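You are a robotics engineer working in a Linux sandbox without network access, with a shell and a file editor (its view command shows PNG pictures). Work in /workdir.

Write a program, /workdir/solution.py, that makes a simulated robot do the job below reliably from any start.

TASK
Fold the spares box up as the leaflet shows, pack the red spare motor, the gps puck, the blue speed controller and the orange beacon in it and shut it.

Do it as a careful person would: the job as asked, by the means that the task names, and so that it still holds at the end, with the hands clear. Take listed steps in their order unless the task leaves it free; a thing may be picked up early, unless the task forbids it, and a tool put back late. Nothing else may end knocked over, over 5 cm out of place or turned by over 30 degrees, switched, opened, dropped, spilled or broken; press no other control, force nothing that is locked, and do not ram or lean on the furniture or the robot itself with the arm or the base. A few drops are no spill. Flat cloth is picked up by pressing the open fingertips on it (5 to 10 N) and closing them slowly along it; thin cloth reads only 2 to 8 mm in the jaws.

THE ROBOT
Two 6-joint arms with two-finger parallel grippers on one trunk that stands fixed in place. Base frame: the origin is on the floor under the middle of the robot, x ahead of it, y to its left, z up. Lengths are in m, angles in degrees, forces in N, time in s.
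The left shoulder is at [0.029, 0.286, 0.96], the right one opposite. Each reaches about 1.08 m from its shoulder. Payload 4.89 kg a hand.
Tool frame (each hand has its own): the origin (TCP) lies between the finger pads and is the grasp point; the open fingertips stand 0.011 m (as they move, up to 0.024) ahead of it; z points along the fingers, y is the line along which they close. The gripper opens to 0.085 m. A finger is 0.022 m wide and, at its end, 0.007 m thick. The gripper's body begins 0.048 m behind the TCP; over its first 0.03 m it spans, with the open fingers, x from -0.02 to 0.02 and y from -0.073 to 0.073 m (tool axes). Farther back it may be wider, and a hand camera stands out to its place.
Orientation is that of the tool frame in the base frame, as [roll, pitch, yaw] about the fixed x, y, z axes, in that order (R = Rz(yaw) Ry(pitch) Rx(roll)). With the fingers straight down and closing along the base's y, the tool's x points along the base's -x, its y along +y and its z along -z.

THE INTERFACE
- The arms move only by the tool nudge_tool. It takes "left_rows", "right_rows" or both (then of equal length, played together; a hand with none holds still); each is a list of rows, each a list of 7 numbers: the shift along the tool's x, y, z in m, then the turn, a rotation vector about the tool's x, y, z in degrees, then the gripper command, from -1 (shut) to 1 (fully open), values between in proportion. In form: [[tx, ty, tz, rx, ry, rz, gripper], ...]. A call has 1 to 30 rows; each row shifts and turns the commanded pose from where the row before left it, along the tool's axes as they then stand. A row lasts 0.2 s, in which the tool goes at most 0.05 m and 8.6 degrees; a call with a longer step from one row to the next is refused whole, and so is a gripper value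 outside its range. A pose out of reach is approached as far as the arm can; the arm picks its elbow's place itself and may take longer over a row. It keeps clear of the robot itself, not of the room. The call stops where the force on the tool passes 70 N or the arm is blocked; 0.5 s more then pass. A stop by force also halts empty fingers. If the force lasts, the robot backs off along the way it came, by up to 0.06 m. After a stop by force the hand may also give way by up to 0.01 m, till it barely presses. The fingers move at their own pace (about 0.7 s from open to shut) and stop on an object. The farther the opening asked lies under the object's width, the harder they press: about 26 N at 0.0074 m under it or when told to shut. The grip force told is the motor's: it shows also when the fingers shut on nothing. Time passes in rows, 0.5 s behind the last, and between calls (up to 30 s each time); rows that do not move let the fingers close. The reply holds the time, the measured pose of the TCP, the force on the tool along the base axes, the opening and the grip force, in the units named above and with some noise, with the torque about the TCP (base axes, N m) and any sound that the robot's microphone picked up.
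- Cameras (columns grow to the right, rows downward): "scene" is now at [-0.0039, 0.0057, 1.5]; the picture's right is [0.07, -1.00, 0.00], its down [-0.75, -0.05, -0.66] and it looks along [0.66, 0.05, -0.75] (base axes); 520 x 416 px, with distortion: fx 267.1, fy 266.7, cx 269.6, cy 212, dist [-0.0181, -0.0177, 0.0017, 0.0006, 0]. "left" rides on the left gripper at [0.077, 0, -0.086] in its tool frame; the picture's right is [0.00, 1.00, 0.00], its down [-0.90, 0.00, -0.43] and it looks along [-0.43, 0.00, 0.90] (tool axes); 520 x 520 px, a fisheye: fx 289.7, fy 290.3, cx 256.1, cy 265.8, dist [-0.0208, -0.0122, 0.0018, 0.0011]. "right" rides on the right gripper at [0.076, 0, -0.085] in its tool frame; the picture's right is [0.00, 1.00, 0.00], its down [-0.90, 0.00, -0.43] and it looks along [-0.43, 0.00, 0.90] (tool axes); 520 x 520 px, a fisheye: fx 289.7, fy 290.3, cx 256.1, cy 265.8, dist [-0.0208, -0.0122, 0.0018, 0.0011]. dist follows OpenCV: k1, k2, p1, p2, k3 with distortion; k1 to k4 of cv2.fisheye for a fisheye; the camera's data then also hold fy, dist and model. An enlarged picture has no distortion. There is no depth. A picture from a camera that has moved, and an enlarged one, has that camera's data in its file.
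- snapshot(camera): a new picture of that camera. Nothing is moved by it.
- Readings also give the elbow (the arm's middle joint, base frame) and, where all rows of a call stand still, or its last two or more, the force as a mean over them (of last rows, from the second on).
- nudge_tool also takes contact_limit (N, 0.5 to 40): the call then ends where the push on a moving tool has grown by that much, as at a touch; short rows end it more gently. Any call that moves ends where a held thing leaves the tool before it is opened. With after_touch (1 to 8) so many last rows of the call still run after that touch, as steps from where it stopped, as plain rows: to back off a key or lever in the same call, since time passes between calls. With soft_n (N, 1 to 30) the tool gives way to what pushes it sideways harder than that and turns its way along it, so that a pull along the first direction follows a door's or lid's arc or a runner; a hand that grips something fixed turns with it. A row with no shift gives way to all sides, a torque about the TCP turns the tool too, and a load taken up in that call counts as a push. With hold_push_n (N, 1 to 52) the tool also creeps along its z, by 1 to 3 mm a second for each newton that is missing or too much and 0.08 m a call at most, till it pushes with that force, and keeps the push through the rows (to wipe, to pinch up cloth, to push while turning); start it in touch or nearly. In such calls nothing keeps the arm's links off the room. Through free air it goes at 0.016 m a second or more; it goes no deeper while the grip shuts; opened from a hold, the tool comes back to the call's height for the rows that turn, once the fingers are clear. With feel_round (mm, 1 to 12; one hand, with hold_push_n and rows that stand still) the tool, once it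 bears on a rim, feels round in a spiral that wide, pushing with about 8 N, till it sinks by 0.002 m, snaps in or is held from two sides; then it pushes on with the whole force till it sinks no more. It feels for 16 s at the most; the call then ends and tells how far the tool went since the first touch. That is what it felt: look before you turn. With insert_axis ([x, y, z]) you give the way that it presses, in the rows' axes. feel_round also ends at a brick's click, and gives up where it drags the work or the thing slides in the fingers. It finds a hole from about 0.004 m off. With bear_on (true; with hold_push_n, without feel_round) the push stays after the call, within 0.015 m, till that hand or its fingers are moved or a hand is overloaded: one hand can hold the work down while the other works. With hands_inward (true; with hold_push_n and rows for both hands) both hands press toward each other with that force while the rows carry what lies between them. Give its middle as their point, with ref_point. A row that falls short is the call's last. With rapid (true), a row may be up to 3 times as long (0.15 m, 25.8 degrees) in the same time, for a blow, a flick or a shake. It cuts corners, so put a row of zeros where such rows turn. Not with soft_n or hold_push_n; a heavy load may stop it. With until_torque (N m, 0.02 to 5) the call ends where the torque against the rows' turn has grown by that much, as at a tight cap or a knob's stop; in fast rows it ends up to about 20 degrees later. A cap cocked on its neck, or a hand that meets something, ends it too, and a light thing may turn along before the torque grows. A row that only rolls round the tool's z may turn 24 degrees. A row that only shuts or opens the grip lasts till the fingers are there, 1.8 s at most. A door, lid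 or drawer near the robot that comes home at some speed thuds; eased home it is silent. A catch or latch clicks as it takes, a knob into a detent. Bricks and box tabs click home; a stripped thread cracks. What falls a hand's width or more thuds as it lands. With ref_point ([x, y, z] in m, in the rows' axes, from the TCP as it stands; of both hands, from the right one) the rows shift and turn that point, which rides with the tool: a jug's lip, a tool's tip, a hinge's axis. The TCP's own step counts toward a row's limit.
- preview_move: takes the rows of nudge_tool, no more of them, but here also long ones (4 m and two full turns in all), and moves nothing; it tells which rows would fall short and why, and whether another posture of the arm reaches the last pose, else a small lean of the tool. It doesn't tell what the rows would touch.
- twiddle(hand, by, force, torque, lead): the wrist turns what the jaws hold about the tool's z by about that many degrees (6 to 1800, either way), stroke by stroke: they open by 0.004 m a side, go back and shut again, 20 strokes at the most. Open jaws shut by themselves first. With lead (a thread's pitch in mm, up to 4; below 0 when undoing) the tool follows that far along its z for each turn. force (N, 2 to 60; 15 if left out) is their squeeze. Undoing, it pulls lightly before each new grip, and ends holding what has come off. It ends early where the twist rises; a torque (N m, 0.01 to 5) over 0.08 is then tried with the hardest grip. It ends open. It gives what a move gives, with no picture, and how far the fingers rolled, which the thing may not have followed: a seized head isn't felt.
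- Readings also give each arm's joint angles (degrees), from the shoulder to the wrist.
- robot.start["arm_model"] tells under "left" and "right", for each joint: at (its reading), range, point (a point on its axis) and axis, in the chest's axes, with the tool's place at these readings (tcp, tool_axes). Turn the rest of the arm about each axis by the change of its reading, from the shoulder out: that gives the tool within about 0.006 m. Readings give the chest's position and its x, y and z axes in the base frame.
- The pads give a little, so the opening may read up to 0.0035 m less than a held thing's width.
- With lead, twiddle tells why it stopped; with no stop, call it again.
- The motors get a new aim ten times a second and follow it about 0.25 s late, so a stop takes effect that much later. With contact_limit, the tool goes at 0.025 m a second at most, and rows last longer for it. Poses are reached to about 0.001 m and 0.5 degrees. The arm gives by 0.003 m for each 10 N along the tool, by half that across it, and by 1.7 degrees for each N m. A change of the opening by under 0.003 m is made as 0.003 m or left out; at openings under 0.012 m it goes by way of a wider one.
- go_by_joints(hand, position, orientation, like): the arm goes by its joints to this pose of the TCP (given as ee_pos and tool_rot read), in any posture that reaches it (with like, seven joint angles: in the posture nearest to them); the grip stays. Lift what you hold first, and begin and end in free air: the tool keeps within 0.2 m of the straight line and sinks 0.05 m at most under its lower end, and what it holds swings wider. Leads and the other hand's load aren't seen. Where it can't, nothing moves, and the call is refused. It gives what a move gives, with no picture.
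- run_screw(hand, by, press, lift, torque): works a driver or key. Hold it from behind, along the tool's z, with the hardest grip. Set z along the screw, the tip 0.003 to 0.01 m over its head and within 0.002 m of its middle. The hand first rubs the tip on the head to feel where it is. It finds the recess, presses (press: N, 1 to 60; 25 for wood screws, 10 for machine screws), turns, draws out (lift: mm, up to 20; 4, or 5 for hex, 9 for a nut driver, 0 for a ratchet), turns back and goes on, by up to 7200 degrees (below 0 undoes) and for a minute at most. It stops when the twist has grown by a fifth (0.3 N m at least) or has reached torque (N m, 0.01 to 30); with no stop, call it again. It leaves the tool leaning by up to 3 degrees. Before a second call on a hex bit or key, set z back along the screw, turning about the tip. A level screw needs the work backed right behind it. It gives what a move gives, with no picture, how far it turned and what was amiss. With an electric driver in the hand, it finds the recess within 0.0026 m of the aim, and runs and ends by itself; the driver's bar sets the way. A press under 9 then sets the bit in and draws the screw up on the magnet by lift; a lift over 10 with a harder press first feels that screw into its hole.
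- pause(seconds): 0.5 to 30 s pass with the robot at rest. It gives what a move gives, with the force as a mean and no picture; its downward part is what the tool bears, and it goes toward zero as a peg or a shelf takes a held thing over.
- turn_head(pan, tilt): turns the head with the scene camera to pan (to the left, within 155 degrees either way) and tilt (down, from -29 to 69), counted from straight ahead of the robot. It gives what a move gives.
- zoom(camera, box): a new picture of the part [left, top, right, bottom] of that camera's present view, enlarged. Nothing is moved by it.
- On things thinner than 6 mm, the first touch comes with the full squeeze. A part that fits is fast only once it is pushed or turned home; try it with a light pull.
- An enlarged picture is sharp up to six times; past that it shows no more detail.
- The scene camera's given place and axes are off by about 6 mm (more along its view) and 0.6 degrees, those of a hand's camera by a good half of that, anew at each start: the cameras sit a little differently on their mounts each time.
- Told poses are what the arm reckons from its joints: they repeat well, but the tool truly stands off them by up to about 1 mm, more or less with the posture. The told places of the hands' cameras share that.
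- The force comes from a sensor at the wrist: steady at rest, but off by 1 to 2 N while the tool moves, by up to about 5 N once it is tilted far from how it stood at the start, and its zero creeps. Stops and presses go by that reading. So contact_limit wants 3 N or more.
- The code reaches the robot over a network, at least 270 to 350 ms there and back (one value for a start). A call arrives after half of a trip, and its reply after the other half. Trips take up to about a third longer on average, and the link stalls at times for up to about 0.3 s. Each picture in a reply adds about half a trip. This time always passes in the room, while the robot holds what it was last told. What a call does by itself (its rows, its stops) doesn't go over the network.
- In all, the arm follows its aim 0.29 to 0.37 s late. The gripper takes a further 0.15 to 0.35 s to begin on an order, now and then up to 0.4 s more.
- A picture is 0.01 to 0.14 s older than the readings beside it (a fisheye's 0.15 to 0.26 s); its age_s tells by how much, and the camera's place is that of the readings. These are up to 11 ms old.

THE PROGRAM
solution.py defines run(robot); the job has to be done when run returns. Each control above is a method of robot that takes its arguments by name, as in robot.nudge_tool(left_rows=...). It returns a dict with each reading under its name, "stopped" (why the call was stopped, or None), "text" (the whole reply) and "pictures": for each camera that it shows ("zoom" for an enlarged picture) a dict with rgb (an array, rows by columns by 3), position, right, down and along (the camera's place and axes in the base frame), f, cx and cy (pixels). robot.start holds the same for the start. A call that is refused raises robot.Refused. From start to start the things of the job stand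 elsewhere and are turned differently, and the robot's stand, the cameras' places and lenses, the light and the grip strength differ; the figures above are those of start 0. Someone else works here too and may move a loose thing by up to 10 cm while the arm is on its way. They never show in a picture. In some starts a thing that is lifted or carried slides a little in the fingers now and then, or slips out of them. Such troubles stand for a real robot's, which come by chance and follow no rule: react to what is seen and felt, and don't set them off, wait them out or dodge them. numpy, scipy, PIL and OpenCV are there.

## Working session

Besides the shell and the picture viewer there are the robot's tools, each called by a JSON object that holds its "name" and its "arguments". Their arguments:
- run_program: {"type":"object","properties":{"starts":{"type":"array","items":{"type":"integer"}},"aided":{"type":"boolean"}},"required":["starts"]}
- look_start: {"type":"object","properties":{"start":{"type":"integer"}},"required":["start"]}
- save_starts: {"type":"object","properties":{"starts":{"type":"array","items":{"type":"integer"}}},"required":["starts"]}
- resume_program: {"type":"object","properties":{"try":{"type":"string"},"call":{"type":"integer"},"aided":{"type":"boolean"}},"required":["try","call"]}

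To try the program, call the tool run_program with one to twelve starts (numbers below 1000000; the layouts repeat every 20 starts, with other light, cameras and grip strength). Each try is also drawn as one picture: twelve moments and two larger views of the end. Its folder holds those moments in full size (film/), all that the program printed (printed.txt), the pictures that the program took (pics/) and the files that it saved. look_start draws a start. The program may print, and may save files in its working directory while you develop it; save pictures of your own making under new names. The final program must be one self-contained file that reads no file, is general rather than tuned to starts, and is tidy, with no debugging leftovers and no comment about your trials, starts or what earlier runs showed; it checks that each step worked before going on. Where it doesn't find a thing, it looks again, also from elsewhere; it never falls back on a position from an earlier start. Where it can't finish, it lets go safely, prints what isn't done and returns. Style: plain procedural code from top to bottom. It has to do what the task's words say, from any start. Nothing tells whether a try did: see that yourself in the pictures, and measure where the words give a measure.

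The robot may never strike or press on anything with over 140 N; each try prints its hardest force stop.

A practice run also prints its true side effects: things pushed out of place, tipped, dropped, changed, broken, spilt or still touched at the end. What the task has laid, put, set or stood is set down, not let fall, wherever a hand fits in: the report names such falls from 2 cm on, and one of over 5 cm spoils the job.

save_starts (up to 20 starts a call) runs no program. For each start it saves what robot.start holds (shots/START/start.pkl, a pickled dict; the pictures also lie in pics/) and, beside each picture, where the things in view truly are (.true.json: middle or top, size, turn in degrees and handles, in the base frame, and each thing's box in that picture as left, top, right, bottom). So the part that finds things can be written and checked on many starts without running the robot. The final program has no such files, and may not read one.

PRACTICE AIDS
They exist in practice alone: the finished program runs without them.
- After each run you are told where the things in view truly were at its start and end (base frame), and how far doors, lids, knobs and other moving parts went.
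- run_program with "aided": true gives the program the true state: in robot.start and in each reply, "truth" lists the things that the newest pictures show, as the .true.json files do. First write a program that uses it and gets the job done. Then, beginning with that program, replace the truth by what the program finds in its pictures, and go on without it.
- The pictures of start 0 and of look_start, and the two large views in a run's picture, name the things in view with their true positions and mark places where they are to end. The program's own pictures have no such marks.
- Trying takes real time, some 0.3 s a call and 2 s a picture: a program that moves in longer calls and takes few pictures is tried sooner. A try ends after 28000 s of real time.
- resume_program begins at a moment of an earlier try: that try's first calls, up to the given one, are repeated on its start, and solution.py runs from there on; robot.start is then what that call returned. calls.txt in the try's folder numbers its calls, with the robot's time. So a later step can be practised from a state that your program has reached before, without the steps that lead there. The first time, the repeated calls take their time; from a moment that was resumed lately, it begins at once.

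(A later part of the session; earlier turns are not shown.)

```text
truly, at the start (base frame, m): spares box middle [0.461, -0.039, 0.741], turned 149.0 degrees; red spare motor middle [0.598, -0.256, 0.751], turned -74.0 degrees; spares box inside top [0.461, -0.041, 0.743], turned 149.0 degrees; gps puck middle [0.732, -0.276, 0.749], turned 4.0 degrees; blue speed controller middle [0.605, 0.256, 0.748], turned 28.0 degrees; orange beacon middle [0.663, 0.155, 0.749], turned 29.0 degrees; spares box left back ear middle [0.508, -0.186, 0.741], turned to 0.0 degrees (shut 90.0, open 0.0); gps mast middle [0.777, 0.517, 0.79], turned 90.0 degrees; spares box left lid wing middle [0.447, -0.265, 0.741], turned to 0.0 degrees (shut 90.0, open 0.0); spares box left side middle [0.561, -0.1, 0.741], turned to 0.0 degrees (shut 90.0, open 0.0); gold thumb nut middle [0.712, 0.515, 0.759], turned 90.0 degrees; spares box left front ear middle [0.614, -0.012, 0.741], turned to -0.0 degrees (shut 90.0, open 0.0); spares box back wall middle [0.409, -0.126, 0.741], turned to -0.0 degrees (shut 90.0, open 0.0); gold thumb nut middle [0.712, 0.573, 0.759], turned 90.0 degrees; spares box lid middle [0.359, -0.207, 0.741], turned to -0.0 degrees (shut 90.0, open 0.0); orange push-on propeller middle [0.657, 0.575, 0.761], turned 0.0 degrees
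truly, at the end (base frame, m): spares box middle [0.508, 0.031, 0.741], turned 179.0 degrees; spares box inside top [0.508, 0.03, 0.743], turned 179.0 degrees; orange push-on propeller middle [0.507, 0.575, 0.761], turned 0.0 degrees; green push-on propeller middle [0.557, 0.575, 0.761], turned 0.0 degrees; green push-on propeller middle [0.607, 0.575, 0.761], turned 0.0 degrees; orange push-on propeller middle [0.657, 0.575, 0.761], turned 0.0 degrees; spares box wall top middle [0.508, 0.105, 0.791], turned to 87.5 degrees (shut 90.0, open 0.0); propeller board middle [0.647, 0.575, 0.754], turned -90.0 degrees; gold thumb nut middle [0.712, 0.515, 0.759], turned 90.0 degrees; spares box front wall middle [0.508, 0.108, 0.766], turned to 89.4 degrees (shut 90.0, open 0.0); spares box inner wall middle [0.508, 0.101, 0.767], turned to 91.6 degrees (shut 90.0, open 0.0); spares box lid flap middle [0.508, 0.097, 0.769], turned to 86.5 degrees (shut 90.0, open 0.0); gps mast middle [0.777, 0.517, 0.79], turned 90.0 degrees; gold thumb nut middle [0.712, 0.573, 0.759], turned 90.0 degrees; spares box back wall middle [0.507, -0.046, 0.766], turned to 87.5 degrees (shut 90.0, open 0.0); spares box lid middle [0.508, 0.024, 0.79], turned to 93.2 degrees (shut 90.0, open 0.0)
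truly, parts that move: spares box left back ear turns from 90 (shut) to 0 (open) degrees: 0 at the start, -30.2 to 146.5 on the way, 89.4 at the end; spares box left lid wing turns from 90 (shut) to 0 (open) degrees: 0 at the start, 0 to 171.3 on the way, 101.2 at the end; spares box left side turns from 90 (shut) to 0 (open) degrees: 0 at the start, 0 to 147.3 on the way, 89.2 at the end; spares box left front ear turns from 90 (shut) to 0 (open) degrees: -0 at the start, -30.3 to 150 on the way, 89.6 at the end; spares box back wall turns from 90 (shut) to 0 (open) degrees: -0 at the start, -0.6 to 90.5 on the way, 87.5 at the end; spares box lid turns from 90 (shut) to 0 (open) degrees: -0 at the start, -0.1 to 93.2 on the way, 93.2 at the end; spares box lid flap turns from 90 (shut) to 0 (open) degrees: 0 at the start, 0 to 97.8 on the way, 86.5 at the end; spares box front wall turns from 90 (shut) to 0 (open) degrees: -0 at the start, -0.2 to 90.6 on the way, 89.4 at the end
It did not work to fold a wing up.

start 407: the program ran to its end; ended at 834 s after 357 calls; force stops 0; side effects: none; picture: runs/067_start407/film.png
truly, at the start (base frame, m): spares box middle [0.55, 0.036, 0.741], turned 167.0 degrees; red spare motor middle [0.389, -0.318, 0.751], turned -168.0 degrees; spares box inside top [0.549, 0.034, 0.743], turned 167.0 degrees; gps puck middle [0.617, -0.285, 0.749], turned -74.0 degrees; blue speed controller middle [0.422, 0.277, 0.748], turned 177.0 degrees; orange beacon middle [0.578, 0.277, 0.749], turned 126.0 degrees; spares box wall top middle [0.578, 0.162, 0.741], turned to -0.0 degrees (shut 90.0, open 0.0); spares box inner wall middle [0.585, 0.188, 0.741], turned to -0.0 degrees (shut 90.0, open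 0.0); spares box front wall middle [0.572, 0.134, 0.741], turned to -0.0 degrees (shut 90.0, open 0.0); spares box right front ear middle [0.459, 0.161, 0.741], turned to -0.0 degrees (shut 90.0, open 0.0); spares box right side middle [0.436, 0.061, 0.741], turned to 0.0 degrees (shut 90.0, open 0.0); spares box left lid wing middle [0.608, -0.183, 0.741], turned to 0.0 degrees (shut 90.0, open 0.0); spares box lid flap middle [0.486, -0.246, 0.741], turned to 0.0 degrees (shut 90.0, open 0.0); spares box left front ear middle [0.686, 0.11, 0.741], turned to -0.0 degrees (shut 90.0, open 0.0); spares box lid middle [0.506, -0.157, 0.741], turned to 0.0 degrees (shut 90.0, open 0.0); spares box left side middle [0.663, 0.01, 0.741], turned to 0.0 degrees (shut 90.0, open 0.0)
truly, at the end (base frame, m): spares box middle [0.517, 0.057, 0.741], turned -179.0 degrees; spares box wall top middle [0.515, 0.131, 0.791], turned to 86.3 degrees (shut 90.0, open 0.0); spares box front wall middle [0.515, 0.134, 0.766], turned to 89.4 degrees (shut 90.0, open 0.0); spares box inner wall middle [0.515, 0.127, 0.767], turned to 92.9 degrees (shut 90.0, open 0.0); spares box lid flap middle [0.516, 0.122, 0.769], turned to 86.5 degrees (shut 90.0, open 0.0); orange push-on propeller middle [0.507, 0.675, 0.761], turned 0.0 degrees; green push-on propeller middle [0.557, 0.675, 0.761], turned 0.0 degrees; green push-on propeller middle [0.607, 0.675, 0.761], turned 0.0 degrees; spares box lid middle [0.517, 0.05, 0.79], turned to 93.1 degrees (shut 90.0, open 0.0); spares box right side middle [0.425, 0.055, 0.766], turned to 89.3 degrees (shut 90.0, open 0.0); spares box right lid wing middle [0.433, 0.051, 0.771], turned to 100.6 degrees (shut 90.0, open 0.0); orange push-on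 propeller middle [0.657, 0.675, 0.761], turned 0.0 degrees; propeller board middle [0.647, 0.675, 0.754], turned -90.0 degrees; gps mast middle [0.777, 0.617, 0.79], turned 90.0 degrees; spares box left side middle [0.609, 0.059, 0.766], turned to 89.3 degrees (shut 90.0, open 0.0)
truly, parts that move: spares box wall top turns from 90 (shut) to 0 (open) degrees: -0 at the start, -0 to 98.6 on the way, 86.3 at the end; spares box inner wall turns from 90 (shut) to 0 (open) degrees: -0 at the start, -0 to 110.6 on the way, 92.9 at the end; spares box front wall turns from 90 (shut) to 0 (open) degrees: -0 at the start, -0.2 to 90.7 on the way, 89.4 at the end; spares box right front ear turns from 90 (shut) to 0 (open) degrees: -0 at the start, -27.9 to 148.6 on the way, 89.6 at the end; spares box right side turns from 90 (shut) to 0 (open) degrees: 0 at the start, 0 to 146.6 on the way, 89.3 at the end; spares box left lid wing turns from 90 (shut) to 0 (open) degrees: 0 at the start, 0 to 170.8 on the way, 101 at the end; spares box lid flap turns from 90 (shut) to 0 (open) degrees: 0 at the start, 0 to 96.2 on the way, 86.5 at the end; spares box left front ear turns from 90 (shut) to 0 (open) degrees: -0 at the start, -25.3 to 150.3 on the way, 89.6 at the end
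While packing: the grip missed the red spare motor.

start 408: the program ran to its end; ended at 847 s after 373 calls; force stops 0; side effects: none; picture: runs/067_start408/film.png
truly, at the start (base frame, m): spares box middle [0.57, 0.116, 0.741], turned 8.0 degrees; red spare motor middle [0.592, -0.108, 0.751], turned -3.0 degrees; spares box inside top [0.569, 0.117, 0.743], turned 8.0 degrees; gps puck middle [0.759, -0.136, 0.749], turned 88.0 degrees; blue speed controller middle [0.745, 0.323, 0.748], turned -34.0 degrees; orange beacon middle [0.756, 0.1, 0.749], turned -1.0 degrees; spares box lid flap middle [0.53, 0.402, 0.741], turned to 0.0 degrees (shut 90.0, open 0.0); spares box lid middle [0.543, 0.311, 0.741], turned to 0.0 degrees (shut 90.0, open 0.0); spares box right lid wing middle [0.647, 0.329, 0.741], turned to 0.0 degrees (shut 90.0, open 0.0); spares box left lid wing middle [0.438, 0.3, 0.741], turned to 0.0 degrees (shut 90.0, open 0.0); spares box back wall middle [0.556, 0.216, 0.741], turned to 0.0 degrees (shut 90.0, open 0.0); spares box right back ear middle [0.671, 0.231, 0.741], turned to 0.0 degrees (shut 90.0, open 0.0); spares box left back ear middle [0.441, 0.2, 0.741], turned to 0.0 degrees (shut 90.0, open 0.0); spares box inner wall middle [0.591, -0.039, 0.741], turned to 0.0 degrees (shut 90.0, open 0.0); spares box wall top middle [0.587, -0.012, 0.741], turned to -0.0 degrees (shut 90.0, open 0.0); spares box right side middle [0.685, 0.131, 0.741], turned to 0.0 degrees (shut 90.0, open 0.0)
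truly, at the end (base frame, m): spares box middle [0.526, -0.068, 0.741], turned 0.0 degrees; spares box wall top middle [0.526, -0.141, 0.791], turned to 87.8 degrees (shut 90.0, open 0.0); spares box front wall middle [0.526, -0.145, 0.766], turned to 89.4 degrees (shut 90.0, open 0.0); spares box inner wall middle [0.526, -0.137, 0.767], turned to 91.4 degrees (shut 90.0, open 0.0); spares box lid flap middle [0.526, -0.133, 0.769], turned to 86.6 degrees (shut 90.0, open 0.0); spares box lid middle [0.526, -0.061, 0.79], turned to 93.0 degrees (shut 90.0, open 0.0); spares box left side middle [0.434, -0.068, 0.766], turned to 89.5 degrees (shut 90.0, open 0.0); spares box left lid wing middle [0.443, -0.063, 0.771], turned to 100.2 degrees (shut 90.0, open 0.0); orange push-on propeller middle [0.557, 0.725, 0.761], turned 0.0 degrees; green push-on propeller middle [0.607, 0.725, 0.761], turned 0.0 degrees; spares box right lid wing middle [0.61, -0.064, 0.771], turned to 101.1 degrees (shut 90.0, open 0.0); spares box right side middle [0.618, -0.068, 0.766], turned to 89.3 degrees (shut 90.0, open 0.0)
truly, parts that move: spares box lid flap turns from 90 (shut) to 0 (open) degrees: 0 at the start, 0 to 97.2 on the way, 86.6 at the end; spares box lid turns from 90 (shut) to 0 (open) degrees: 0 at the start, -0.1 to 93 on the way, 93 at the end; spares box right lid wing turns from 90 (shut) to 0 (open) degrees: 0 at the start, 0 to 171.1 on the way, 101.1 at the end; spares box left lid wing turns from 90 (shut) to 0 (open) degrees: 0 at the start, 0 to 169.4 on the way, 100.2 at the end; spares box back wall turns from 90 (shut) to 0 (open) degrees: 0 at the start, -0.5 to 90.5 on the way, 87.5 at the end; spares box right back ear turns from 90 (shut) to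 0 (open) degrees: 0 at the start, -27.1 to 149.5 on the way, 89.4 at the end; spares box left back ear turns from 90 (shut) to 0 (open) degrees: 0 at the start, -27.9 to 149.9 on the way, 89.4 at the end; spares box inner wall turns from 90 (shut) to 0 (open) degrees: 0 at the start, 0 to 108.5 on the way, 91.4 at the end

start 409: the program ran to its end; ended at 840 s after 380 calls; force stops 0; side effects: none; picture: runs/067_start409/film.png
truly, at the start (base frame, m): spares box middle [0.491, -0.018, 0.741], turned -43.0 degrees; red spare motor middle [0.483, -0.307, 0.751], turned -82.0 degrees; spares box inside top [0.492, -0.017, 0.743], turned -43.0 degrees; gps puck middle [0.632, -0.209, 0.749], turned 79.0 degrees; blue speed controller middle [0.404, 0.239, 0.748], turned 14.0 degrees; orange beacon middle [0.576, 0.294, 0.749], turned 73.0 degrees; spares box left lid wing middle [0.55, 0.201, 0.741], turned to 0.0 degrees (shut 90.0, open 0.0); spares box left back ear middle [0.474, 0.135, 0.741], turned to 0.0 degrees (shut 90.0, open 0.0); spares box lid middle [0.625, 0.127, 0.741], turned to 0.0 degrees (shut 90.0, open 0.0); spares box back wall middle [0.56, 0.056, 0.741], turned to -0.0 degrees (shut 90.0, open 0.0); spares box lid flap middle [0.687, 0.194, 0.741], turned to 0.0 degrees (shut 90.0, open 0.0); spares box right front ear middle [0.507, -0.172, 0.741], turned to -0.0 degrees (shut 90.0, open 0.0); spares box left side middle [0.406, 0.061, 0.741], turned to 0.0 degrees (shut 90.0, open 0.0); spares box right side middle [0.576, -0.097, 0.741], turned to 0.0 degrees (shut 90.0, open 0.0); box leaflet middle [0.844, -0.089, 0.873], turned -97.0 degrees; spares box right lid wing middle [0.705, 0.057, 0.741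], turned to 0.0 degrees (shut 90.0, open 0.0)
truly, at the end (base frame, m): spares box middle [0.511, -0.032, 0.741], turned 0.0 degrees; spares box wall top middle [0.511, -0.106, 0.791], turned to 87.2 degrees (shut 90.0, open 0.0); orange push-on propeller middle [0.507, 0.675, 0.761], turned 0.0 degrees; spares box front wall middle [0.511, -0.109, 0.766], turned to 89.4 degrees (shut 90.0, open 0.0); green push-on propeller middle [0.557, 0.675, 0.761], turned 0.0 degrees; spares box inner wall middle [0.511, -0.102, 0.767], turned to 91.9 degrees (shut 90.0, open 0.0); spares box lid flap middle [0.511, -0.098, 0.77], turned to 86.9 degrees (shut 90.0, open 0.0); green push-on propeller middle [0.607, 0.675, 0.761], turned 0.0 degrees; orange push-on propeller middle [0.657, 0.675, 0.761], turned 0.0 degrees; propeller board middle [0.647, 0.675, 0.754], turned -90.0 degrees; spares box left back ear middle [0.447, 0.041, 0.766], turned to 89.4 degrees (shut 90.0, open 0.0); spares box back wall middle [0.511, 0.045, 0.766], turned to 87.5 degrees (shut 90.0, open 0.0); gps mast middle [0.777, 0.617, 0.79], turned 90.0 degrees; spares box lid middle [0.511, -0.025, 0.79], turned to 92.8 degrees (shut 90.0, open 0.0); spares box left lid wing middle [0.427, -0.028, 0.772], turned to 99.4 degrees (shut 90.0, open 0.0); spares box left side middle [0.419, -0.032, 0.766], turned to 89.3 degrees (shut 90.0, open 0.0)
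truly, parts that move: spares box left lid wing turns from 90 (shut) to 0 (open) degrees: 0 at the start, 0 to 168.1 on the way, 99.4 at the end; spares box left back ear turns from 90 (shut) to 0 (open) degrees: 0 at the start, -29.3 to 150.4 on the way, 89.4 at the end; spares box lid turns from 90 (shut) to 0 (open) degrees: 0 at the start, -0.1 to 92.8 on the way, 92.8 at the end; spares box back wall turns from 90 (shut) to 0 (open) degrees: -0 at the start, -0.6 to 90.5 on the way, 87.5 at the end; spares box lid flap turns from 90 (shut) to 0 (open) degrees: 0 at the start, 0 to 97.2 on the way, 86.9 at the end; spares box right front ear turns from 90 (shut) to 0 (open) degrees: -0 at the start, -27 to 147.7 on the way, 89.6 at the end; spares box left side turns from 90 (shut) to 0 (open) degrees: 0 at the start, 0 to 147.1 on the way, 89.3 at the end; spares box right side turns from 90 (shut) to 0 (open) degrees: 0 at the start, 0 to 145.9 on the way, 89.3 at the end
While making room: the grip missed the orange beacon.

start 410: the program ran to its end; ended at 877 s after 388 calls; force stops 0; side effects: none; picture: runs/067_start410/film.png
truly, at the start (base frame, m): spares box middle [0.6, 0.118, 0.741], turned -166.0 degrees; red spare motor middle [0.47, -0.177, 0.751], turned 29.0 degrees; spares box inside top [0.6, 0.117, 0.743], turned -166.0 degrees; gps puck middle [0.548, -0.283, 0.749], turned 141.0 degrees; blue speed controller middle [0.792, 0.065, 0.748], turned 31.0 degrees; orange beacon middle [0.722, 0.331, 0.749], turned -89.0 degrees; spares box right lid wing middle [0.546, -0.102, 0.741], turned to 0.0 degrees (shut 90.0, open 0.0); spares box left front ear middle [0.687, 0.246, 0.741], turned to -0.0 degrees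 (shut 90.0, open 0.0); spares box inner wall middle [0.562, 0.27, 0.741], turned to 0.0 degrees (shut 90.0, open 0.0); spares box lid flap middle [0.67, -0.162, 0.741], turned to 0.0 degrees (shut 90.0, open 0.0); spares box wall top middle [0.568, 0.244, 0.741], turned to -0.0 degrees (shut 90.0, open 0.0); spares box lid middle [0.647, -0.073, 0.741], turned to 0.0 degrees (shut 90.0, open 0.0); spares box right back ear middle [0.512, -0.008, 0.741], turned to 0.0 degrees (shut 90.0, open 0.0); spares box front wall middle [0.575, 0.216, 0.741], turned to -0.0 degrees (shut 90.0, open 0.0); spares box back wall middle [0.624, 0.02, 0.741], turned to -0.0 degrees (shut 90.0, open 0.0); spares box left side middle [0.712, 0.146, 0.741], turned to 0.0 degrees (shut 90.0, open 0.0)
truly, at the end (base frame, m): spares box middle [0.58, 0.094, 0.741], turned 180.0 degrees; spares box inside top [0.58, 0.092, 0.743], turned 180.0 degrees; spares box wall top middle [0.58, 0.167, 0.791], turned to 86.2 degrees (shut 90.0, open 0.0); spares box front wall middle [0.58, 0.171, 0.766], turned to 89.4 degrees (shut 90.0, open 0.0); spares box inner wall middle [0.58, 0.164, 0.767], turned to 93.0 degrees (shut 90.0, open 0.0); spares box lid flap middle [0.58, 0.159, 0.769], turned to 86.5 degrees (shut 90.0, open 0.0); spares box right side middle [0.488, 0.094, 0.766], turned to 89.3 degrees (shut 90.0, open 0.0); spares box right lid wing middle [0.496, 0.09, 0.771], turned to 99.2 degrees (shut 90.0, open 0.0); orange push-on propeller middle [0.607, 0.675, 0.761], turned 0.0 degrees; spares box lid middle [0.58, 0.087, 0.79], turned to 93.1 degrees (shut 90.0, open 0.0); green push-on propeller middle [0.657, 0.675, 0.761], turned 0.0 degrees; spares box left side middle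 [0.672, 0.094, 0.766], turned to 89.3 degrees (shut 90.0, open 0.0)
truly, parts that move: spares box right lid wing turns from 90 (shut) to 0 (open) degrees: 0 at the start, 0 to 167.9 on the way, 99.2 at the end; spares box left front ear turns from 90 (shut) to 0 (open) degrees: -0 at the start, -27.9 to 150.1 on the way, 89.6 at the end; spares box inner wall turns from 90 (shut) to 0 (open) degrees: 0 at the start, 0 to 108.6 on the way, 93 at the end; spares box lid flap turns from 90 (shut) to 0 (open) degrees: 0 at the start, 0 to 95.8 on the way, 86.5 at the end; spares box wall top turns from 90 (shut) to 0 (open) degrees: -0 at the start, -0 to 98.6 on the way, 86.2 at the end; spares box lid turns from 90 (shut) to 0 (open) degrees: 0 at the start, -0.1 to 93.1 on the way, 93.1 at the end; spares box right back ear turns from 90 (shut) to 0 (open) degrees: 0 at the start, -27.9 to 150 on the way, 89.4 at the end; spares box front wall turns from 90 (shut) to 0 (open) degrees: -0 at the start, -0.2 to 90.6 on the way, 89.4 at the end
While packing: the grip missed the orange beacon.

start 411: the program ran to its end; ended at 820 s after 359 calls; force stops 0; side effects: none; picture: runs/067_start411/film.png
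truly, at the start (base frame, m): spares box middle [0.499, 0.129, 0.741], turned 162.0 degrees; red spare motor middle [0.45, -0.218, 0.751], turned 9.0 degrees; spares box inside top [0.499, 0.127, 0.743], turned 162.0 degrees; gps puck middle [0.676, -0.16, 0.749], turned 94.0 degrees; blue speed controller middle [0.567, 0.379, 0.748], turned -26.0 degrees; orange beacon middle [0.707, 0.331, 0.749], turned -47.0 degrees; spares box left lid wing middle [0.536, -0.095, 0.741], turned to 0.0 degrees (shut 90.0, open 0.0); spares box left back ear middle [0.577, -0.003, 0.741], turned to 0.0 degrees (shut 90.0, open 0.0); spares box inner wall middle [0.549, 0.277, 0.741], turned to -0.0 degrees (shut 90.0, open 0.0); spares box wall top middle [0.54, 0.251, 0.741], turned to -0.0 degrees (shut 90.0, open 0.0); spares box lid middle [0.437, -0.058, 0.741], turned to -0.0 degrees (shut 90.0, open 0.0); spares box front wall middle [0.531, 0.225, 0.741], turned to -0.0 degrees (shut 90.0, open 0.0); spares box back wall middle [0.467, 0.033, 0.741], turned to -0.0 degrees (shut 90.0, open 0.0); spares box left front ear middle [0.642, 0.189, 0.741], turned to -0.0 degrees (shut 90.0, open 0.0); spares box lid flap middle [0.408, -0.145, 0.741], turned to 0.0 degrees (shut 90.0, open 0.0); spares box left side middle [0.609, 0.092, 0.741], turned to 0.0 degrees (shut 90.0, open 0.0)
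truly, at the end (base frame, m): spares box middle [0.519, 0.143, 0.741], turned -180.0 degrees; spares box inside top [0.519, 0.142, 0.743], turned -180.0 degrees; spares box wall top middle [0.519, 0.217, 0.791], turned to 87.8 degrees (shut 90.0, open 0.0); spares box front wall middle [0.519, 0.22, 0.766], turned to 89.4 degrees (shut 90.0, open 0.0); spares box inner wall middle [0.519, 0.213, 0.767], turned to 91.4 degrees (shut 90.0, open 0.0); spares box lid flap middle [0.519, 0.209, 0.769], turned to 86.5 degrees (shut 90.0, open 0.0); spares box lid middle [0.519, 0.136, 0.79], turned to 93.2 degrees (shut 90.0, open 0.0); spares box right lid wing middle [0.435, 0.139, 0.771], turned to 100.1 degrees (shut 90.0, open 0.0); spares box right side middle [0.427, 0.143, 0.766], turned to 89.3 degrees (shut 90.0, open 0.0); spares box left side middle [0.611, 0.144, 0.766], turned to 89.3 degrees (shut 90.0, open 0.0); spares box right back ear middle [0.455, 0.07, 0.766], turned to 89.4 degrees (shut 90.0, open 0.0); spares box back wall middle [0.519, 0.066, 0.766], turned to 87.5 degrees (shut 90.0, open 0.0); orange push-on propeller middle [0.557, 0.725, 0.761], turned 0.0 degrees; green push-on propeller middle [0.607, 0.725, 0.761], turned 0.0 degrees
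truly, parts that move: spares box left lid wing turns from 90 (shut) to 0 (open) degrees: 0 at the start, 0 to 168.4 on the way, 99.6 at the end; spares box left back ear turns from 90 (shut) to 0 (open) degrees: 0 at the start, -27.9 to 150.3 on the way, 89.4 at the end; spares box inner wall turns from 90 (shut) to 0 (open) degrees: -0 at the start, -0 to 108.8 on the way, 91.4 at the end; spares box wall top turns from 90 (shut) to 0 (open) degrees: -0 at the start, -0 to 98.5 on the way, 87.8 at the end; spares box lid turns from 90 (shut) to 0 (open) degrees: -0 at the start, -0.1 to 93.2 on the way, 93.2 at the end; spares box front wall turns from 90 (shut) to 0 (open) degrees: -0 at the start, -0.2 to 90.6 on the way, 89.4 at the end; spares box back wall turns from 90 (shut) to 0 (open) degrees: -0 at the start, -0.6 to 90.5 on the way, 87.5 at the end; spares box left front ear turns from 90 (shut) to 0 (open) degrees: -0 at the start, -27.9 to 148.5 on the way, 89.6 at the end
```

```bash
cd /workdir; cat dev/mont.py; for r in 400 402 403 406; do echo == $r; cat runs/067_start$r/printed.txt; ls runs/067_start$r | tr '\n' ' '; echo; ls runs/067_start$r/pics | grep png | tr '\n' ' '; echo; done; cat src/e_spares.py
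```

```text
import sys,glob
from PIL import Image, ImageDraw
def mont(files,out,cols=3,size=520):
    rows=(len(files)+cols-1)//cols
    ims=[Image.open(f).convert('RGB') for f in files]
    h=max(int(i.size[1]*size/i.size[0]) for i in ims)
    W=Image.new('RGB',(cols*size,rows*h))
    for k,(f,im) in enumerate(zip(files,ims)):
        im=im.resize((size,int(im.size[1]*size/im.size[0])),Image.LANCZOS)
        ImageDraw.Draw(im).text((3,3),f.split('/')[-1],fill=(255,255,0))
        W.paste(im,((k%cols)*size,(k//cols)*h))
    W.save(out)
if __name__=='__main__':
    cols=int(sys.argv[1]); size=int(sys.argv[2]); mont(sys.argv[3:],'/workdir/pics/m.png',cols,size)
== 400
calls.txt film film.png pics printed.txt solution.py 
000_left.png 000_right.png 000_scene.png 003_scene.png 004_zoom.png 006_zoom.png 012_left.png 013_right.png 015_left.png 017_right.png 018_zoom.png 021_zoom.png 023_zoom.png 026_left.png 039_zoom.png 042_left.png 055_zoom.png 056_zoom.png 059_zoom.png 065_zoom.png 066_zoom.png 068_zoom.png 075_zoom.png 076_zoom.png 078_left.png 080_right.png 082_left.png 083_right.png 084_zoom.png 087_zoom.png 107_zoom.png 108_right.png 109_left.png 111_zoom.png 127_zoom.png 128_right.png 129_left.png 132_zoom.png 151_zoom.png 152_right.png 153_left.png 156_zoom.png 174_zoom.png 175_right.png 176_left.png 179_zoom.png 200_zoom.png 201_right.png 202_left.png 204_zoom.png 226_zoom.png 227_right.png 228_left.png 230_zoom.png 235_zoom.png 236_right.png 237_left.png 240_zoom.png 254_zoom.png 255_right.png 256_left.png 258_zoom.png 274_zoom.png 275_right.png 276_left.png 278_zoom.png 295_zoom.png 296_right.png 297_left.png 299_zoom.png 314_zoom.png 316_right.png 317_left.png 319_zoom.png 327_zoom.png 328_right.png 329_left.png 331_zoom.png 332_right.png 333_left.png 336_zoom.png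 338_right.png 348_zoom.png 349_right.png 350_left.png 353_zoom.png 355_right.png 365_zoom.png 366_right.png 367_left.png 369_zoom.png 372_left.png 383_zoom.png 384_right.png 385_left.png 387_zoom.png 390_left.png 401_zoom.png 402_right.png 403_left.png 405_zoom.png 425_zoom.png 426_right.png 427_left.png 
== 402
While packing: stopped in row 6 (right hand): the held thing left the tool.
calls.txt film film.png pics printed.txt solution.py 
000_left.png 000_right.png 000_scene.png 003_scene.png 004_zoom.png 006_zoom.png 012_left.png 013_right.png 016_left.png 017_right.png 018_zoom.png 021_zoom.png 023_zoom.png 024_zoom.png 027_zoom.png 033_zoom.png 034_zoom.png 037_left.png 038_right.png 041_left.png 042_right.png 043_zoom.png 046_zoom.png 067_zoom.png 068_left.png 069_right.png 072_zoom.png 091_zoom.png 092_left.png 093_right.png 095_zoom.png 116_zoom.png 117_left.png 118_right.png 120_zoom.png 140_zoom.png 141_left.png 142_right.png 144_zoom.png 166_zoom.png 167_left.png 168_right.png 170_zoom.png 193_zoom.png 194_left.png 195_right.png 198_zoom.png 203_zoom.png 204_left.png 205_right.png 207_zoom.png 222_zoom.png 223_left.png 224_right.png 226_zoom.png 242_zoom.png 243_left.png 244_right.png 246_zoom.png 262_zoom.png 263_left.png 264_right.png 267_zoom.png 282_zoom.png 283_left.png 284_right.png 286_zoom.png 295_zoom.png 296_left.png 297_right.png 299_zoom.png 300_left.png 301_right.png 303_zoom.png 305_right.png 316_zoom.png 317_left.png 318_right.png 320_zoom.png 322_right.png 330_zoom.png 331_left.png 332_right.png 334_zoom.png 336_right.png 347_zoom.png 348_left.png 349_right.png 351_zoom.png 353_left.png 364_zoom.png 365_left.png 366_right.png 368_zoom.png 370_left.png 381_zoom.png 382_left.png 383_right.png 385_zoom.png 404_zoom.png 405_left.png 406_right.png 
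== 403
While packing: stopped in row 7 (left hand): the held thing left the tool.
calls.txt film film.png pics printed.txt solution.py 
000_left.png 000_right.png 000_scene.png 003_scene.png 004_zoom.png 006_zoom.png 012_left.png 013_right.png 016_left.png 017_right.png 018_zoom.png 021_zoom.png 023_zoom.png 026_right.png 040_zoom.png 041_zoom.png 044_zoom.png 050_zoom.png 051_zoom.png 054_left.png 055_right.png 058_left.png 059_right.png 060_zoom.png 063_zoom.png 082_zoom.png 083_left.png 084_right.png 086_zoom.png 103_zoom.png 104_left.png 105_right.png 108_zoom.png 128_zoom.png 129_left.png 130_right.png 132_zoom.png 152_zoom.png 153_left.png 154_right.png 156_zoom.png 178_zoom.png 179_left.png 181_right.png 183_zoom.png 205_zoom.png 206_left.png 207_right.png 209_zoom.png 214_zoom.png 216_left.png 217_right.png 219_zoom.png 234_zoom.png 235_left.png 236_right.png 238_zoom.png 255_zoom.png 256_left.png 257_right.png 259_zoom.png 276_zoom.png 277_left.png 278_right.png 280_zoom.png 295_zoom.png 296_left.png 297_right.png 299_zoom.png 308_zoom.png 309_left.png 310_right.png 312_zoom.png 313_left.png 314_right.png 316_zoom.png 318_right.png 330_zoom.png 331_left.png 332_right.png 334_zoom.png 336_right.png 348_zoom.png 349_left.png 350_right.png 352_zoom.png 354_left.png 365_zoom.png 366_left.png 367_right.png 369_zoom.png 371_left.png 378_zoom.png 379_left.png 380_right.png 382_zoom.png 384_left.png 394_zoom.png 395_left.png 396_right.png 399_zoom.png 418_zoom.png 419_left.png 420_right.png 
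== 406
It did not work to fold a wing up.
calls.txt film film.png pics printed.txt solution.py 
000_left.png 000_right.png 000_scene.png 003_scene.png 004_zoom.png 006_zoom.png 012_left.png 013_right.png 016_left.png 017_right.png 018_zoom.png 021_zoom.png 023_zoom.png 026_right.png 039_zoom.png 042_left.png 055_zoom.png 056_zoom.png 059_zoom.png 066_zoom.png 067_zoom.png 069_zoom.png 076_zoom.png 077_zoom.png 079_zoom.png 086_zoom.png 087_zoom.png 089_zoom.png 095_zoom.png 096_zoom.png 098_zoom.png 104_zoom.png 105_zoom.png 107_zoom.png 113_zoom.png 114_zoom.png 117_left.png 118_right.png 120_left.png 121_right.png 122_zoom.png 125_zoom.png 142_zoom.png 143_left.png 144_right.png 147_zoom.png 161_zoom.png 162_left.png 163_right.png 166_zoom.png 185_zoom.png 186_left.png 187_right.png 189_zoom.png 208_zoom.png 209_left.png 210_right.png 212_zoom.png 233_zoom.png 234_left.png 235_right.png 237_zoom.png 259_zoom.png 260_left.png 261_right.png 263_zoom.png 268_zoom.png 269_left.png 270_right.png 272_zoom.png 287_zoom.png 288_left.png 289_right.png 291_zoom.png 306_zoom.png 307_left.png 308_right.png 310_zoom.png 312_zoom.png 313_zoom.png 316_zoom.png 332_zoom.png 333_left.png 334_right.png 336_zoom.png 352_zoom.png 353_left.png 354_right.png 356_zoom.png 372_zoom.png 373_left.png 374_right.png 377_zoom.png 385_zoom.png 386_left.png 387_right.png 389_zoom.png 390_left.png 391_right.png 393_zoom.png 395_right.png 407_zoom.png 408_left.png 409_right.png 411_zoom.png 413_right.png 425_zoom.png 426_left.png 427_right.png 429_zoom.png 431_left.png 442_zoom.png 443_left.png 444_right.png 446_zoom.png 448_left.png 459_zoom.png 460_left.png 461_right.png 463_zoom.png 482_zoom.png 483_left.png 484_right.png 
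# ---------------------------------------------------------------- moving the spares

# A zone is (thing, X from, X to, Y from, Y to, height): a block that is fixed in the thing's frame.
FLAT_BOX = [(BOX, -140, 140, -133, 262, 3), (BOX, -88, 88, -182, 308, 3)]
FINGER_ROOM = [(BOX, -168, 168, -13, 13, 3), (BOX, -157, 157, 198, 224, 3), (BOX, -13, 13, -210, 338, 3)]
OPEN_BOX = [(BOX, -94, -89, -79, 79, 52), (BOX, 89, 94, -79, 79, 52), (BOX, -94, 94, -79, -67, 52),
            (BOX, -94, 94, 70, 130, 52), (BOX, -90, 90, 100, 170, 120), (BOX, -90, 90, 140, 230, 175)]


def zone_of(spare):
    length, width = spare['size']
    return spare, -length / 2, length / 2, -width / 2, width / 2, TALLEST_SPARE


def zones_but(spare):
    return [zone_of(other) for other in SPARES if other is not spare]


def radius(spare):
    length, width = spare['size']
    return length / 2 if length == width else np.hypot(length, width) / 2


def local(thing, points):
    return (np.asarray(points, float)[..., :2] - origin(thing)[:2]) @ axes(thing)[:2, :2]


def gap(points, zones, frame=None):
    """The level distance from each point to the nearest zone."""
    gaps = [np.full(np.shape(points)[:-1], 999.0)]
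    for thing, x0, x1, y0, y1, _ in zones:
        p = local(frame or thing, points)
        gaps.append(np.linalg.norm(p - np.clip(p, (x0, y0), (x1, y1)), axis=-1))
    return np.min(gaps, 0)


def rooms(place, camera, width, tips, zones):
    """How far each part of the upright gripper, with its fingertips that high, stays from the zones."""
    parts = [(82, 0, 30, 107), (-43, 0, 25, 108), (0, 0, 45, 100)]
    for side in (-1, 1):
        parts += [(0, side * (width / 2 + 3), 11, 0), (0, side * (width / 2 + 17), 14, 42), (0, side * 60, 18, 80)]
    return np.array([gap(place + x * unit(camera) + y * unit(camera + 90), [z for z in zones if z[5] > tips + up]) - r
                     for x, y, r, up in parts])


def room_for_gripper(place, camera, width, tips, zones):
    return rooms(place, camera, width, tips, zones).min(0)


def hand_for(*places):
    """The hand that stays farthest from its reach's end and from the other, parked hand; and how far."""
    slack = {hand: min(min(LOW_REACH - np.linalg.norm(place[:2] - SHOULDERS[hand]),
                           np.linalg.norm(place[:2] - PARKING[other]) - 220) for place in places)
             for hand, other in (HANDS, HANDS[::-1])}
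    return max(slack.items(), key=lambda item: item[1])


def best_grasp(spare, hand, zones):
    """The camera's azimuth and the spare's width for the grasp that has most room."""
    length, width = spare['size']
    if length == width:
        grasps = [(camera, width) for camera in range(0, 360, 15)]
    else:
        grasps = [(spare['yaw'] + a, length if a % 180 else width) for a in (0, 90, 180, 270)]

    def merit(grasp):
        camera, across = grasp
        room = rooms(origin(spare)[:2], camera, across + 18, 4, zones)
        off = abs(wrap(camera - EASY_CAMERA[hand]))
        return min(room.min(), 12) + room[room < 0].sum() - 0.03 * off - 20 * (off > 140) - 5 * (across > width)
    return max(grasps, key=merit)


def find_spares(spares):
    """Finds the spares on the table with the head camera; where that fails or has misled, with the hands'."""
    region = TABLE['middle'] + (30, 0), TABLE['half'] + (40, 15)
    stand_aside()
    from_head, from_hands = [table_picture()], []
    for spare in spares:
        found = find_spare(spare, from_head, *region)
        if spare.pop('missed', False) or not found:
            from_hands = from_hands or look_closer()
            if not find_spare(spare, from_hands, *region) and not found:
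                raise Trouble(f'the {spare["name"]} is not to be seen')


def look_closer():
    """Pictures of the far and the near half of the table from both hands."""
    pictures = []
    for x in TABLE['near'] + np.array([360, 160]):
        travel({hand: overhead(hand, on_table(x, TABLE['middle'][1] + 200 * side, 240, 180, SHUT), 260)
                for hand, side in zip(HANDS, (1, -1))}, 260, still=2)
        pictures += [hand_picture(hand) for hand in HANDS]
    return pictures


def above(spare, camera, width, zones):
    """The pose from which a hand looks at a spare and then goes down to it."""
    height = 75
    while room_for_gripper(origin(spare)[:2], camera, width + 20, height - 10, zones) < 0:
        height += 20
    return on_table(spare['x'], spare['y'], height, camera, width + 20)


def look_at(spare, hand, zones, height):
    """Finds a spare anew from close by, coming in at that height; if it doesn't show, from another side too."""
    camera, width = best_grasp(spare, hand, zones)
    for side in (camera, camera - np.copysign(70, wrap(camera - EASY_CAMERA[hand]))):
        travel({**parking(), hand: above(spare, side, width, zones)}, height, still=2)
        take_stock()
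        if find_spare(spare, [hand_picture(hand)], origin(spare), (25, 25)):
            return
    spare['missed'] = True
    raise Trouble(f'the {spare["name"]} is not where it was seen')


def draw_clear(spare, hand, zones):
    """Draws a spare, with the fingertips on its top, away from what leaves no room to grip it."""
    start = origin(spare)[:2]
    way = max(map(unit, range(0, 360, 15)), key=lambda d: gap(start + 10 * d, zones) + gap(start + 30 * d, zones))
    place, R, _ = AIM[hand]
    move({hand: (place + [*(4 * way), 0], R, SHUT)}, still=4)
    touch_down(hand, tip_height(hand) - 10)
    move({hand: (AIM[hand][0] + [*(25 * way), 0], R, SHUT)}, step=5, hold_push_n=3)
    move({hand: shifted(hand, (0, 0, 60))}, step=20)


def pick_up(spare, hand, zones, height):
    """Grips a spare where it lies, coming in at that height; returns the camera's azimuth and the width."""
    look_at(spare, hand, zones, height)
    camera, width = best_grasp(spare, hand, zones)
    over = above(spare, camera, width, zones)
    if np.linalg.norm(twist(AIM[hand], over)) > 30:
        travel({hand: over}, height)
    move({hand: swing(hand, AIM[hand], over)}, angle=8.5)
    lying = spare['z'] - BOX['z']
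    if room_for_gripper(origin(spare)[:2], camera, width + 20, lying + 3, zones) < 2:
        # Not every spare follows the fingertips, so each third time the fingers feel their way down to it.
        spare['cramped'] = spare.get('cramped', 0) + 1
        if spare['cramped'] % 3:
            draw_clear(spare, hand, zones)
            raise Trouble(f'the {spare["name"]} had to be drawn clear')
    place, R, _ = on_table(spare['x'], spare['y'], lying + 3, camera, width)
    if move({hand: (place, R, width + 20)}, step=5, contact_limit=8) and tip_height(hand) > lying + 11:
        raise Trouble(f'the fingers did not get down beside the {spare["name"]}')
    move({hand: shifted(hand, (0, 0, 0), SHUT)}, still=5)
    if not 12 < opening(hand) < width + 6:
        move({hand: shifted(hand, (0, 0, 0), width + 20)}, still=4)
        raise Trouble(f'the grip missed the {spare["name"]}')
    return camera, opening(hand)


def carry(spare, hand, width, cameras, corners, zones):
    """Takes a gripped spare by way of the corners to just over the last one, never higher than need be."""
    route = np.array([origin(spare)[:2], *corners])
    covered = np.append(0, np.cumsum(np.linalg.norm(np.diff(route, axis=0), axis=1)))
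    first, last = (lean_and_roll(hand, upright(camera))[3] for camera in cameras)
    stops = []
    for t in np.linspace(0, 1, int(max(covered[-1] / 20, abs(last - first) / 8)) + 2):
        place = np.array([np.interp(t * covered[-1], covered, values) for values in route.T])
        camera, height = first + (last - first) * t, 0
        while min(room_for_gripper(place, camera, width, height, zones),
                  gap(place, [z for z in zones if z[5] > height]) - radius(spare)) < 5:
            height += 6
        stops.append((*place, height + 20, camera))
    way = [on_table(x, y, max(stop[2] for stop in stops[max(0, k - 1):k + 2]), camera, width)
           for k, (x, y, _, camera) in enumerate(stops)] + [on_table(*route[-1], 21, last, width)]
    spare['astray'] = True
    move({hand: [(place, R, SHUT) for place, R, _ in way]}, step=30, angle=8.5)
    if opening(hand) < 10:
        raise Trouble(f'the {spare["name"]} has slipped from the fingers')
    spare['astray'] = False


def is_holding(hand):
    """Whether shut fingers stay apart; those that have just lost their hold need a moment to close."""
    if AIM[hand][2] > SHUT or opening(hand) < THINNEST_HOLD:
        return False
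    call('pause', seconds=1)
    return opening(hand) >= THINNEST_HOLD


def set_down():
    """If a hand holds something, lowers that till it stands, and lets go."""
    for hand in filter(is_holding, HANDS):
        width = opening(hand)
        try:
            move({hand: shifted(hand, (0, 0, -tip_height(hand) - 3))}, step=3, contact_limit=4)
        except Trouble as trouble:
            print(f'While setting down: {trouble}.')
        move({hand: shifted(hand, (0, 0, 0), min(width + 12, OPEN))}, still=4)
        move({hand: shifted(hand, (0, 0, 60))}, step=20)


def lie_on_the_way(goal, points):
    """The distance from points to what the flat box covers on its way to the goal, and needs there."""
    gaps = [gap(points, FINGER_ROOM, goal)]
    for t in np.linspace(0, 1, 8):
        gaps.append(gap(points, FLAT_BOX, part_way(goal, t)))
    return np.min(gaps, 0)


def part_way(goal, t):
    return dict(BOX, x=BOX['x'] + (goal['x'] - BOX['x']) * t, y=BOX['y'] + (goal['y'] - BOX['y']) * t,
                yaw=BOX['yaw'] + wrap(goal['yaw'] - BOX['yaw']) * t)


def in_the_way(goal):
    return [spare for spare in SPARES if lie_on_the_way(goal, origin(spare)) < radius(spare) + 10]


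def work_place():
    """Where to fold: square to the table, just inside its near edge, with the fewest spares in the way."""
    flip = BOX['flip']
    middles = np.arange(max(TABLE['right'] + 280, -70), min(TABLE['left'] - 280, 70) + 1, 5)
    goals = [dict(BOX, x=max(TABLE['near'] + 158, 505), y=y + 65 * flip, yaw=180.0 if flip > 0 else 0.0)
             for y in (middles if len(middles) else [TABLE['middle'][1]])]
    return min(goals, key=lambda g: 300 * len(in_the_way(g)) + abs(g['y'] - 65 * flip) + 0.2 * abs(g['y'] - BOX['y']))


def put_aside(spare, goal):
    """Moves a spare to the nearest free spot of the table that the box will not need."""
    spots = plan_grid((TABLE['near'] + 175, TABLE['middle'][1]), (135, TABLE['half'][1] - 32), 8, 0)
    spots = spots.reshape(-1, 3)[:, :2]
    room = np.minimum(lie_on_the_way(goal, spots) - 20, gap(spots, zones_but(spare)) - 35) - radius(spare)
    room = np.minimum(room, [5 * hand_for(origin(spare), spot)[1] for spot in spots])
    spot = spots[np.argmax(np.minimum(room, 0) - 0.02 * np.linalg.norm(spots - origin(spare)[:2], axis=1))]
    hand = hand_for(origin(spare), spot)[0]
    zones = zones_but(spare) + [(BOX, -140, 140, -133, 308, box_height())]
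    camera, width = pick_up(spare, hand, zones, box_height() + 150)
    carry(spare, hand, width, (camera, camera), [spot], zones)


def clear_the_way(goal):
    """Puts aside the spares that lie where the box or the fingers have to go."""
    for _ in range(10):
        if not in_the_way(goal):
            return
        try:
            put_aside(in_the_way(goal)[0], goal)
        except Trouble as trouble:
            print(f'While making room: {trouble}.')
        set_down()
        find_spares(SPARES)
    raise Trouble('there is no room to fold')


def is_near(goal, slack=1):
    off = np.abs([*local(goal, origin(BOX)), wrap(BOX['yaw'] - goal['yaw'])])
    return bool(np.all(off < slack * np.array([5, 10, 2])))


def slide_box(goal):
    """Slides the box with a fingertip near each end, till it lies at the goal."""
    spots = {ROLE['front']: ((0, -110 if BOX['front'] < 5 else -20), -90), ROLE['rear']: ((0, 245), 90)}
    for _ in range(8):
        locate([box_picture()])
        if is_near(goal):
            return
        approach({hand: at((*spot, 10), upright(camera)) for hand, (spot, camera) in spots.items()}, 90)
        move({hand: shifted(hand, (0, 0, -9.5)) for hand in spots}, step=4, still=1)
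        # The fingers slip on the card, most of all in turning it, so they go farther than it has to.
        pivot = axes(BOX) @ [0, 65, 0]
        shift = 1.4 * (origin(goal) + axes(goal) @ [0, 65, 0] - origin(BOX) - pivot)
        spin = 1.9 * wrap(goal['yaw'] - BOX['yaw'])
        share = min(1, 130 / (np.linalg.norm(shift) + 3 * abs(spin)))
        middle = origin(BOX) + pivot
        move({hand: [(middle + t * shift + turn([0, 0, t * spin]) @ (AIM[hand][0] - middle),
                      turn([0, 0, t * spin / 2]) @ AIM[hand][1], SHUT) for t in np.linspace(0, share, 5)[1:]]
              for hand in spots}, step=10, hold_push_n=6)
        move({hand: shifted(hand, (0, 0, 70)) for hand in spots}, step=25, still=2)
        take_stock()
        BOX.update(part_way(goal, 0.9 * share))
        search(BOX, box_picture(), origin(BOX), (80, 80), BOX['yaw'] + np.arange(-24, 25, 3), 4)
    locate([box_picture()])
    if not is_near(goal, 2):
        raise Trouble('the box does not slide into place')


def make_room():
    """Clears the table round the box, and slides the box to its work place unless it lies near enough."""
    stand_aside()
    picture = table_picture()
    locate([picture])
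    if 'near' not in TABLE:
        find_table(picture)
    find_spares(SPARES)
    goal = work_place()
    started = BOX['side+'] > 8
    if started and (BOX['floor'] > 8 or is_near(dict(goal, y=BOX['y']), 3) and abs(BOX['y'] - goal['y']) < 60):
        goal = dict(BOX)
    clear_the_way(goal)
    slide_box(goal)
```

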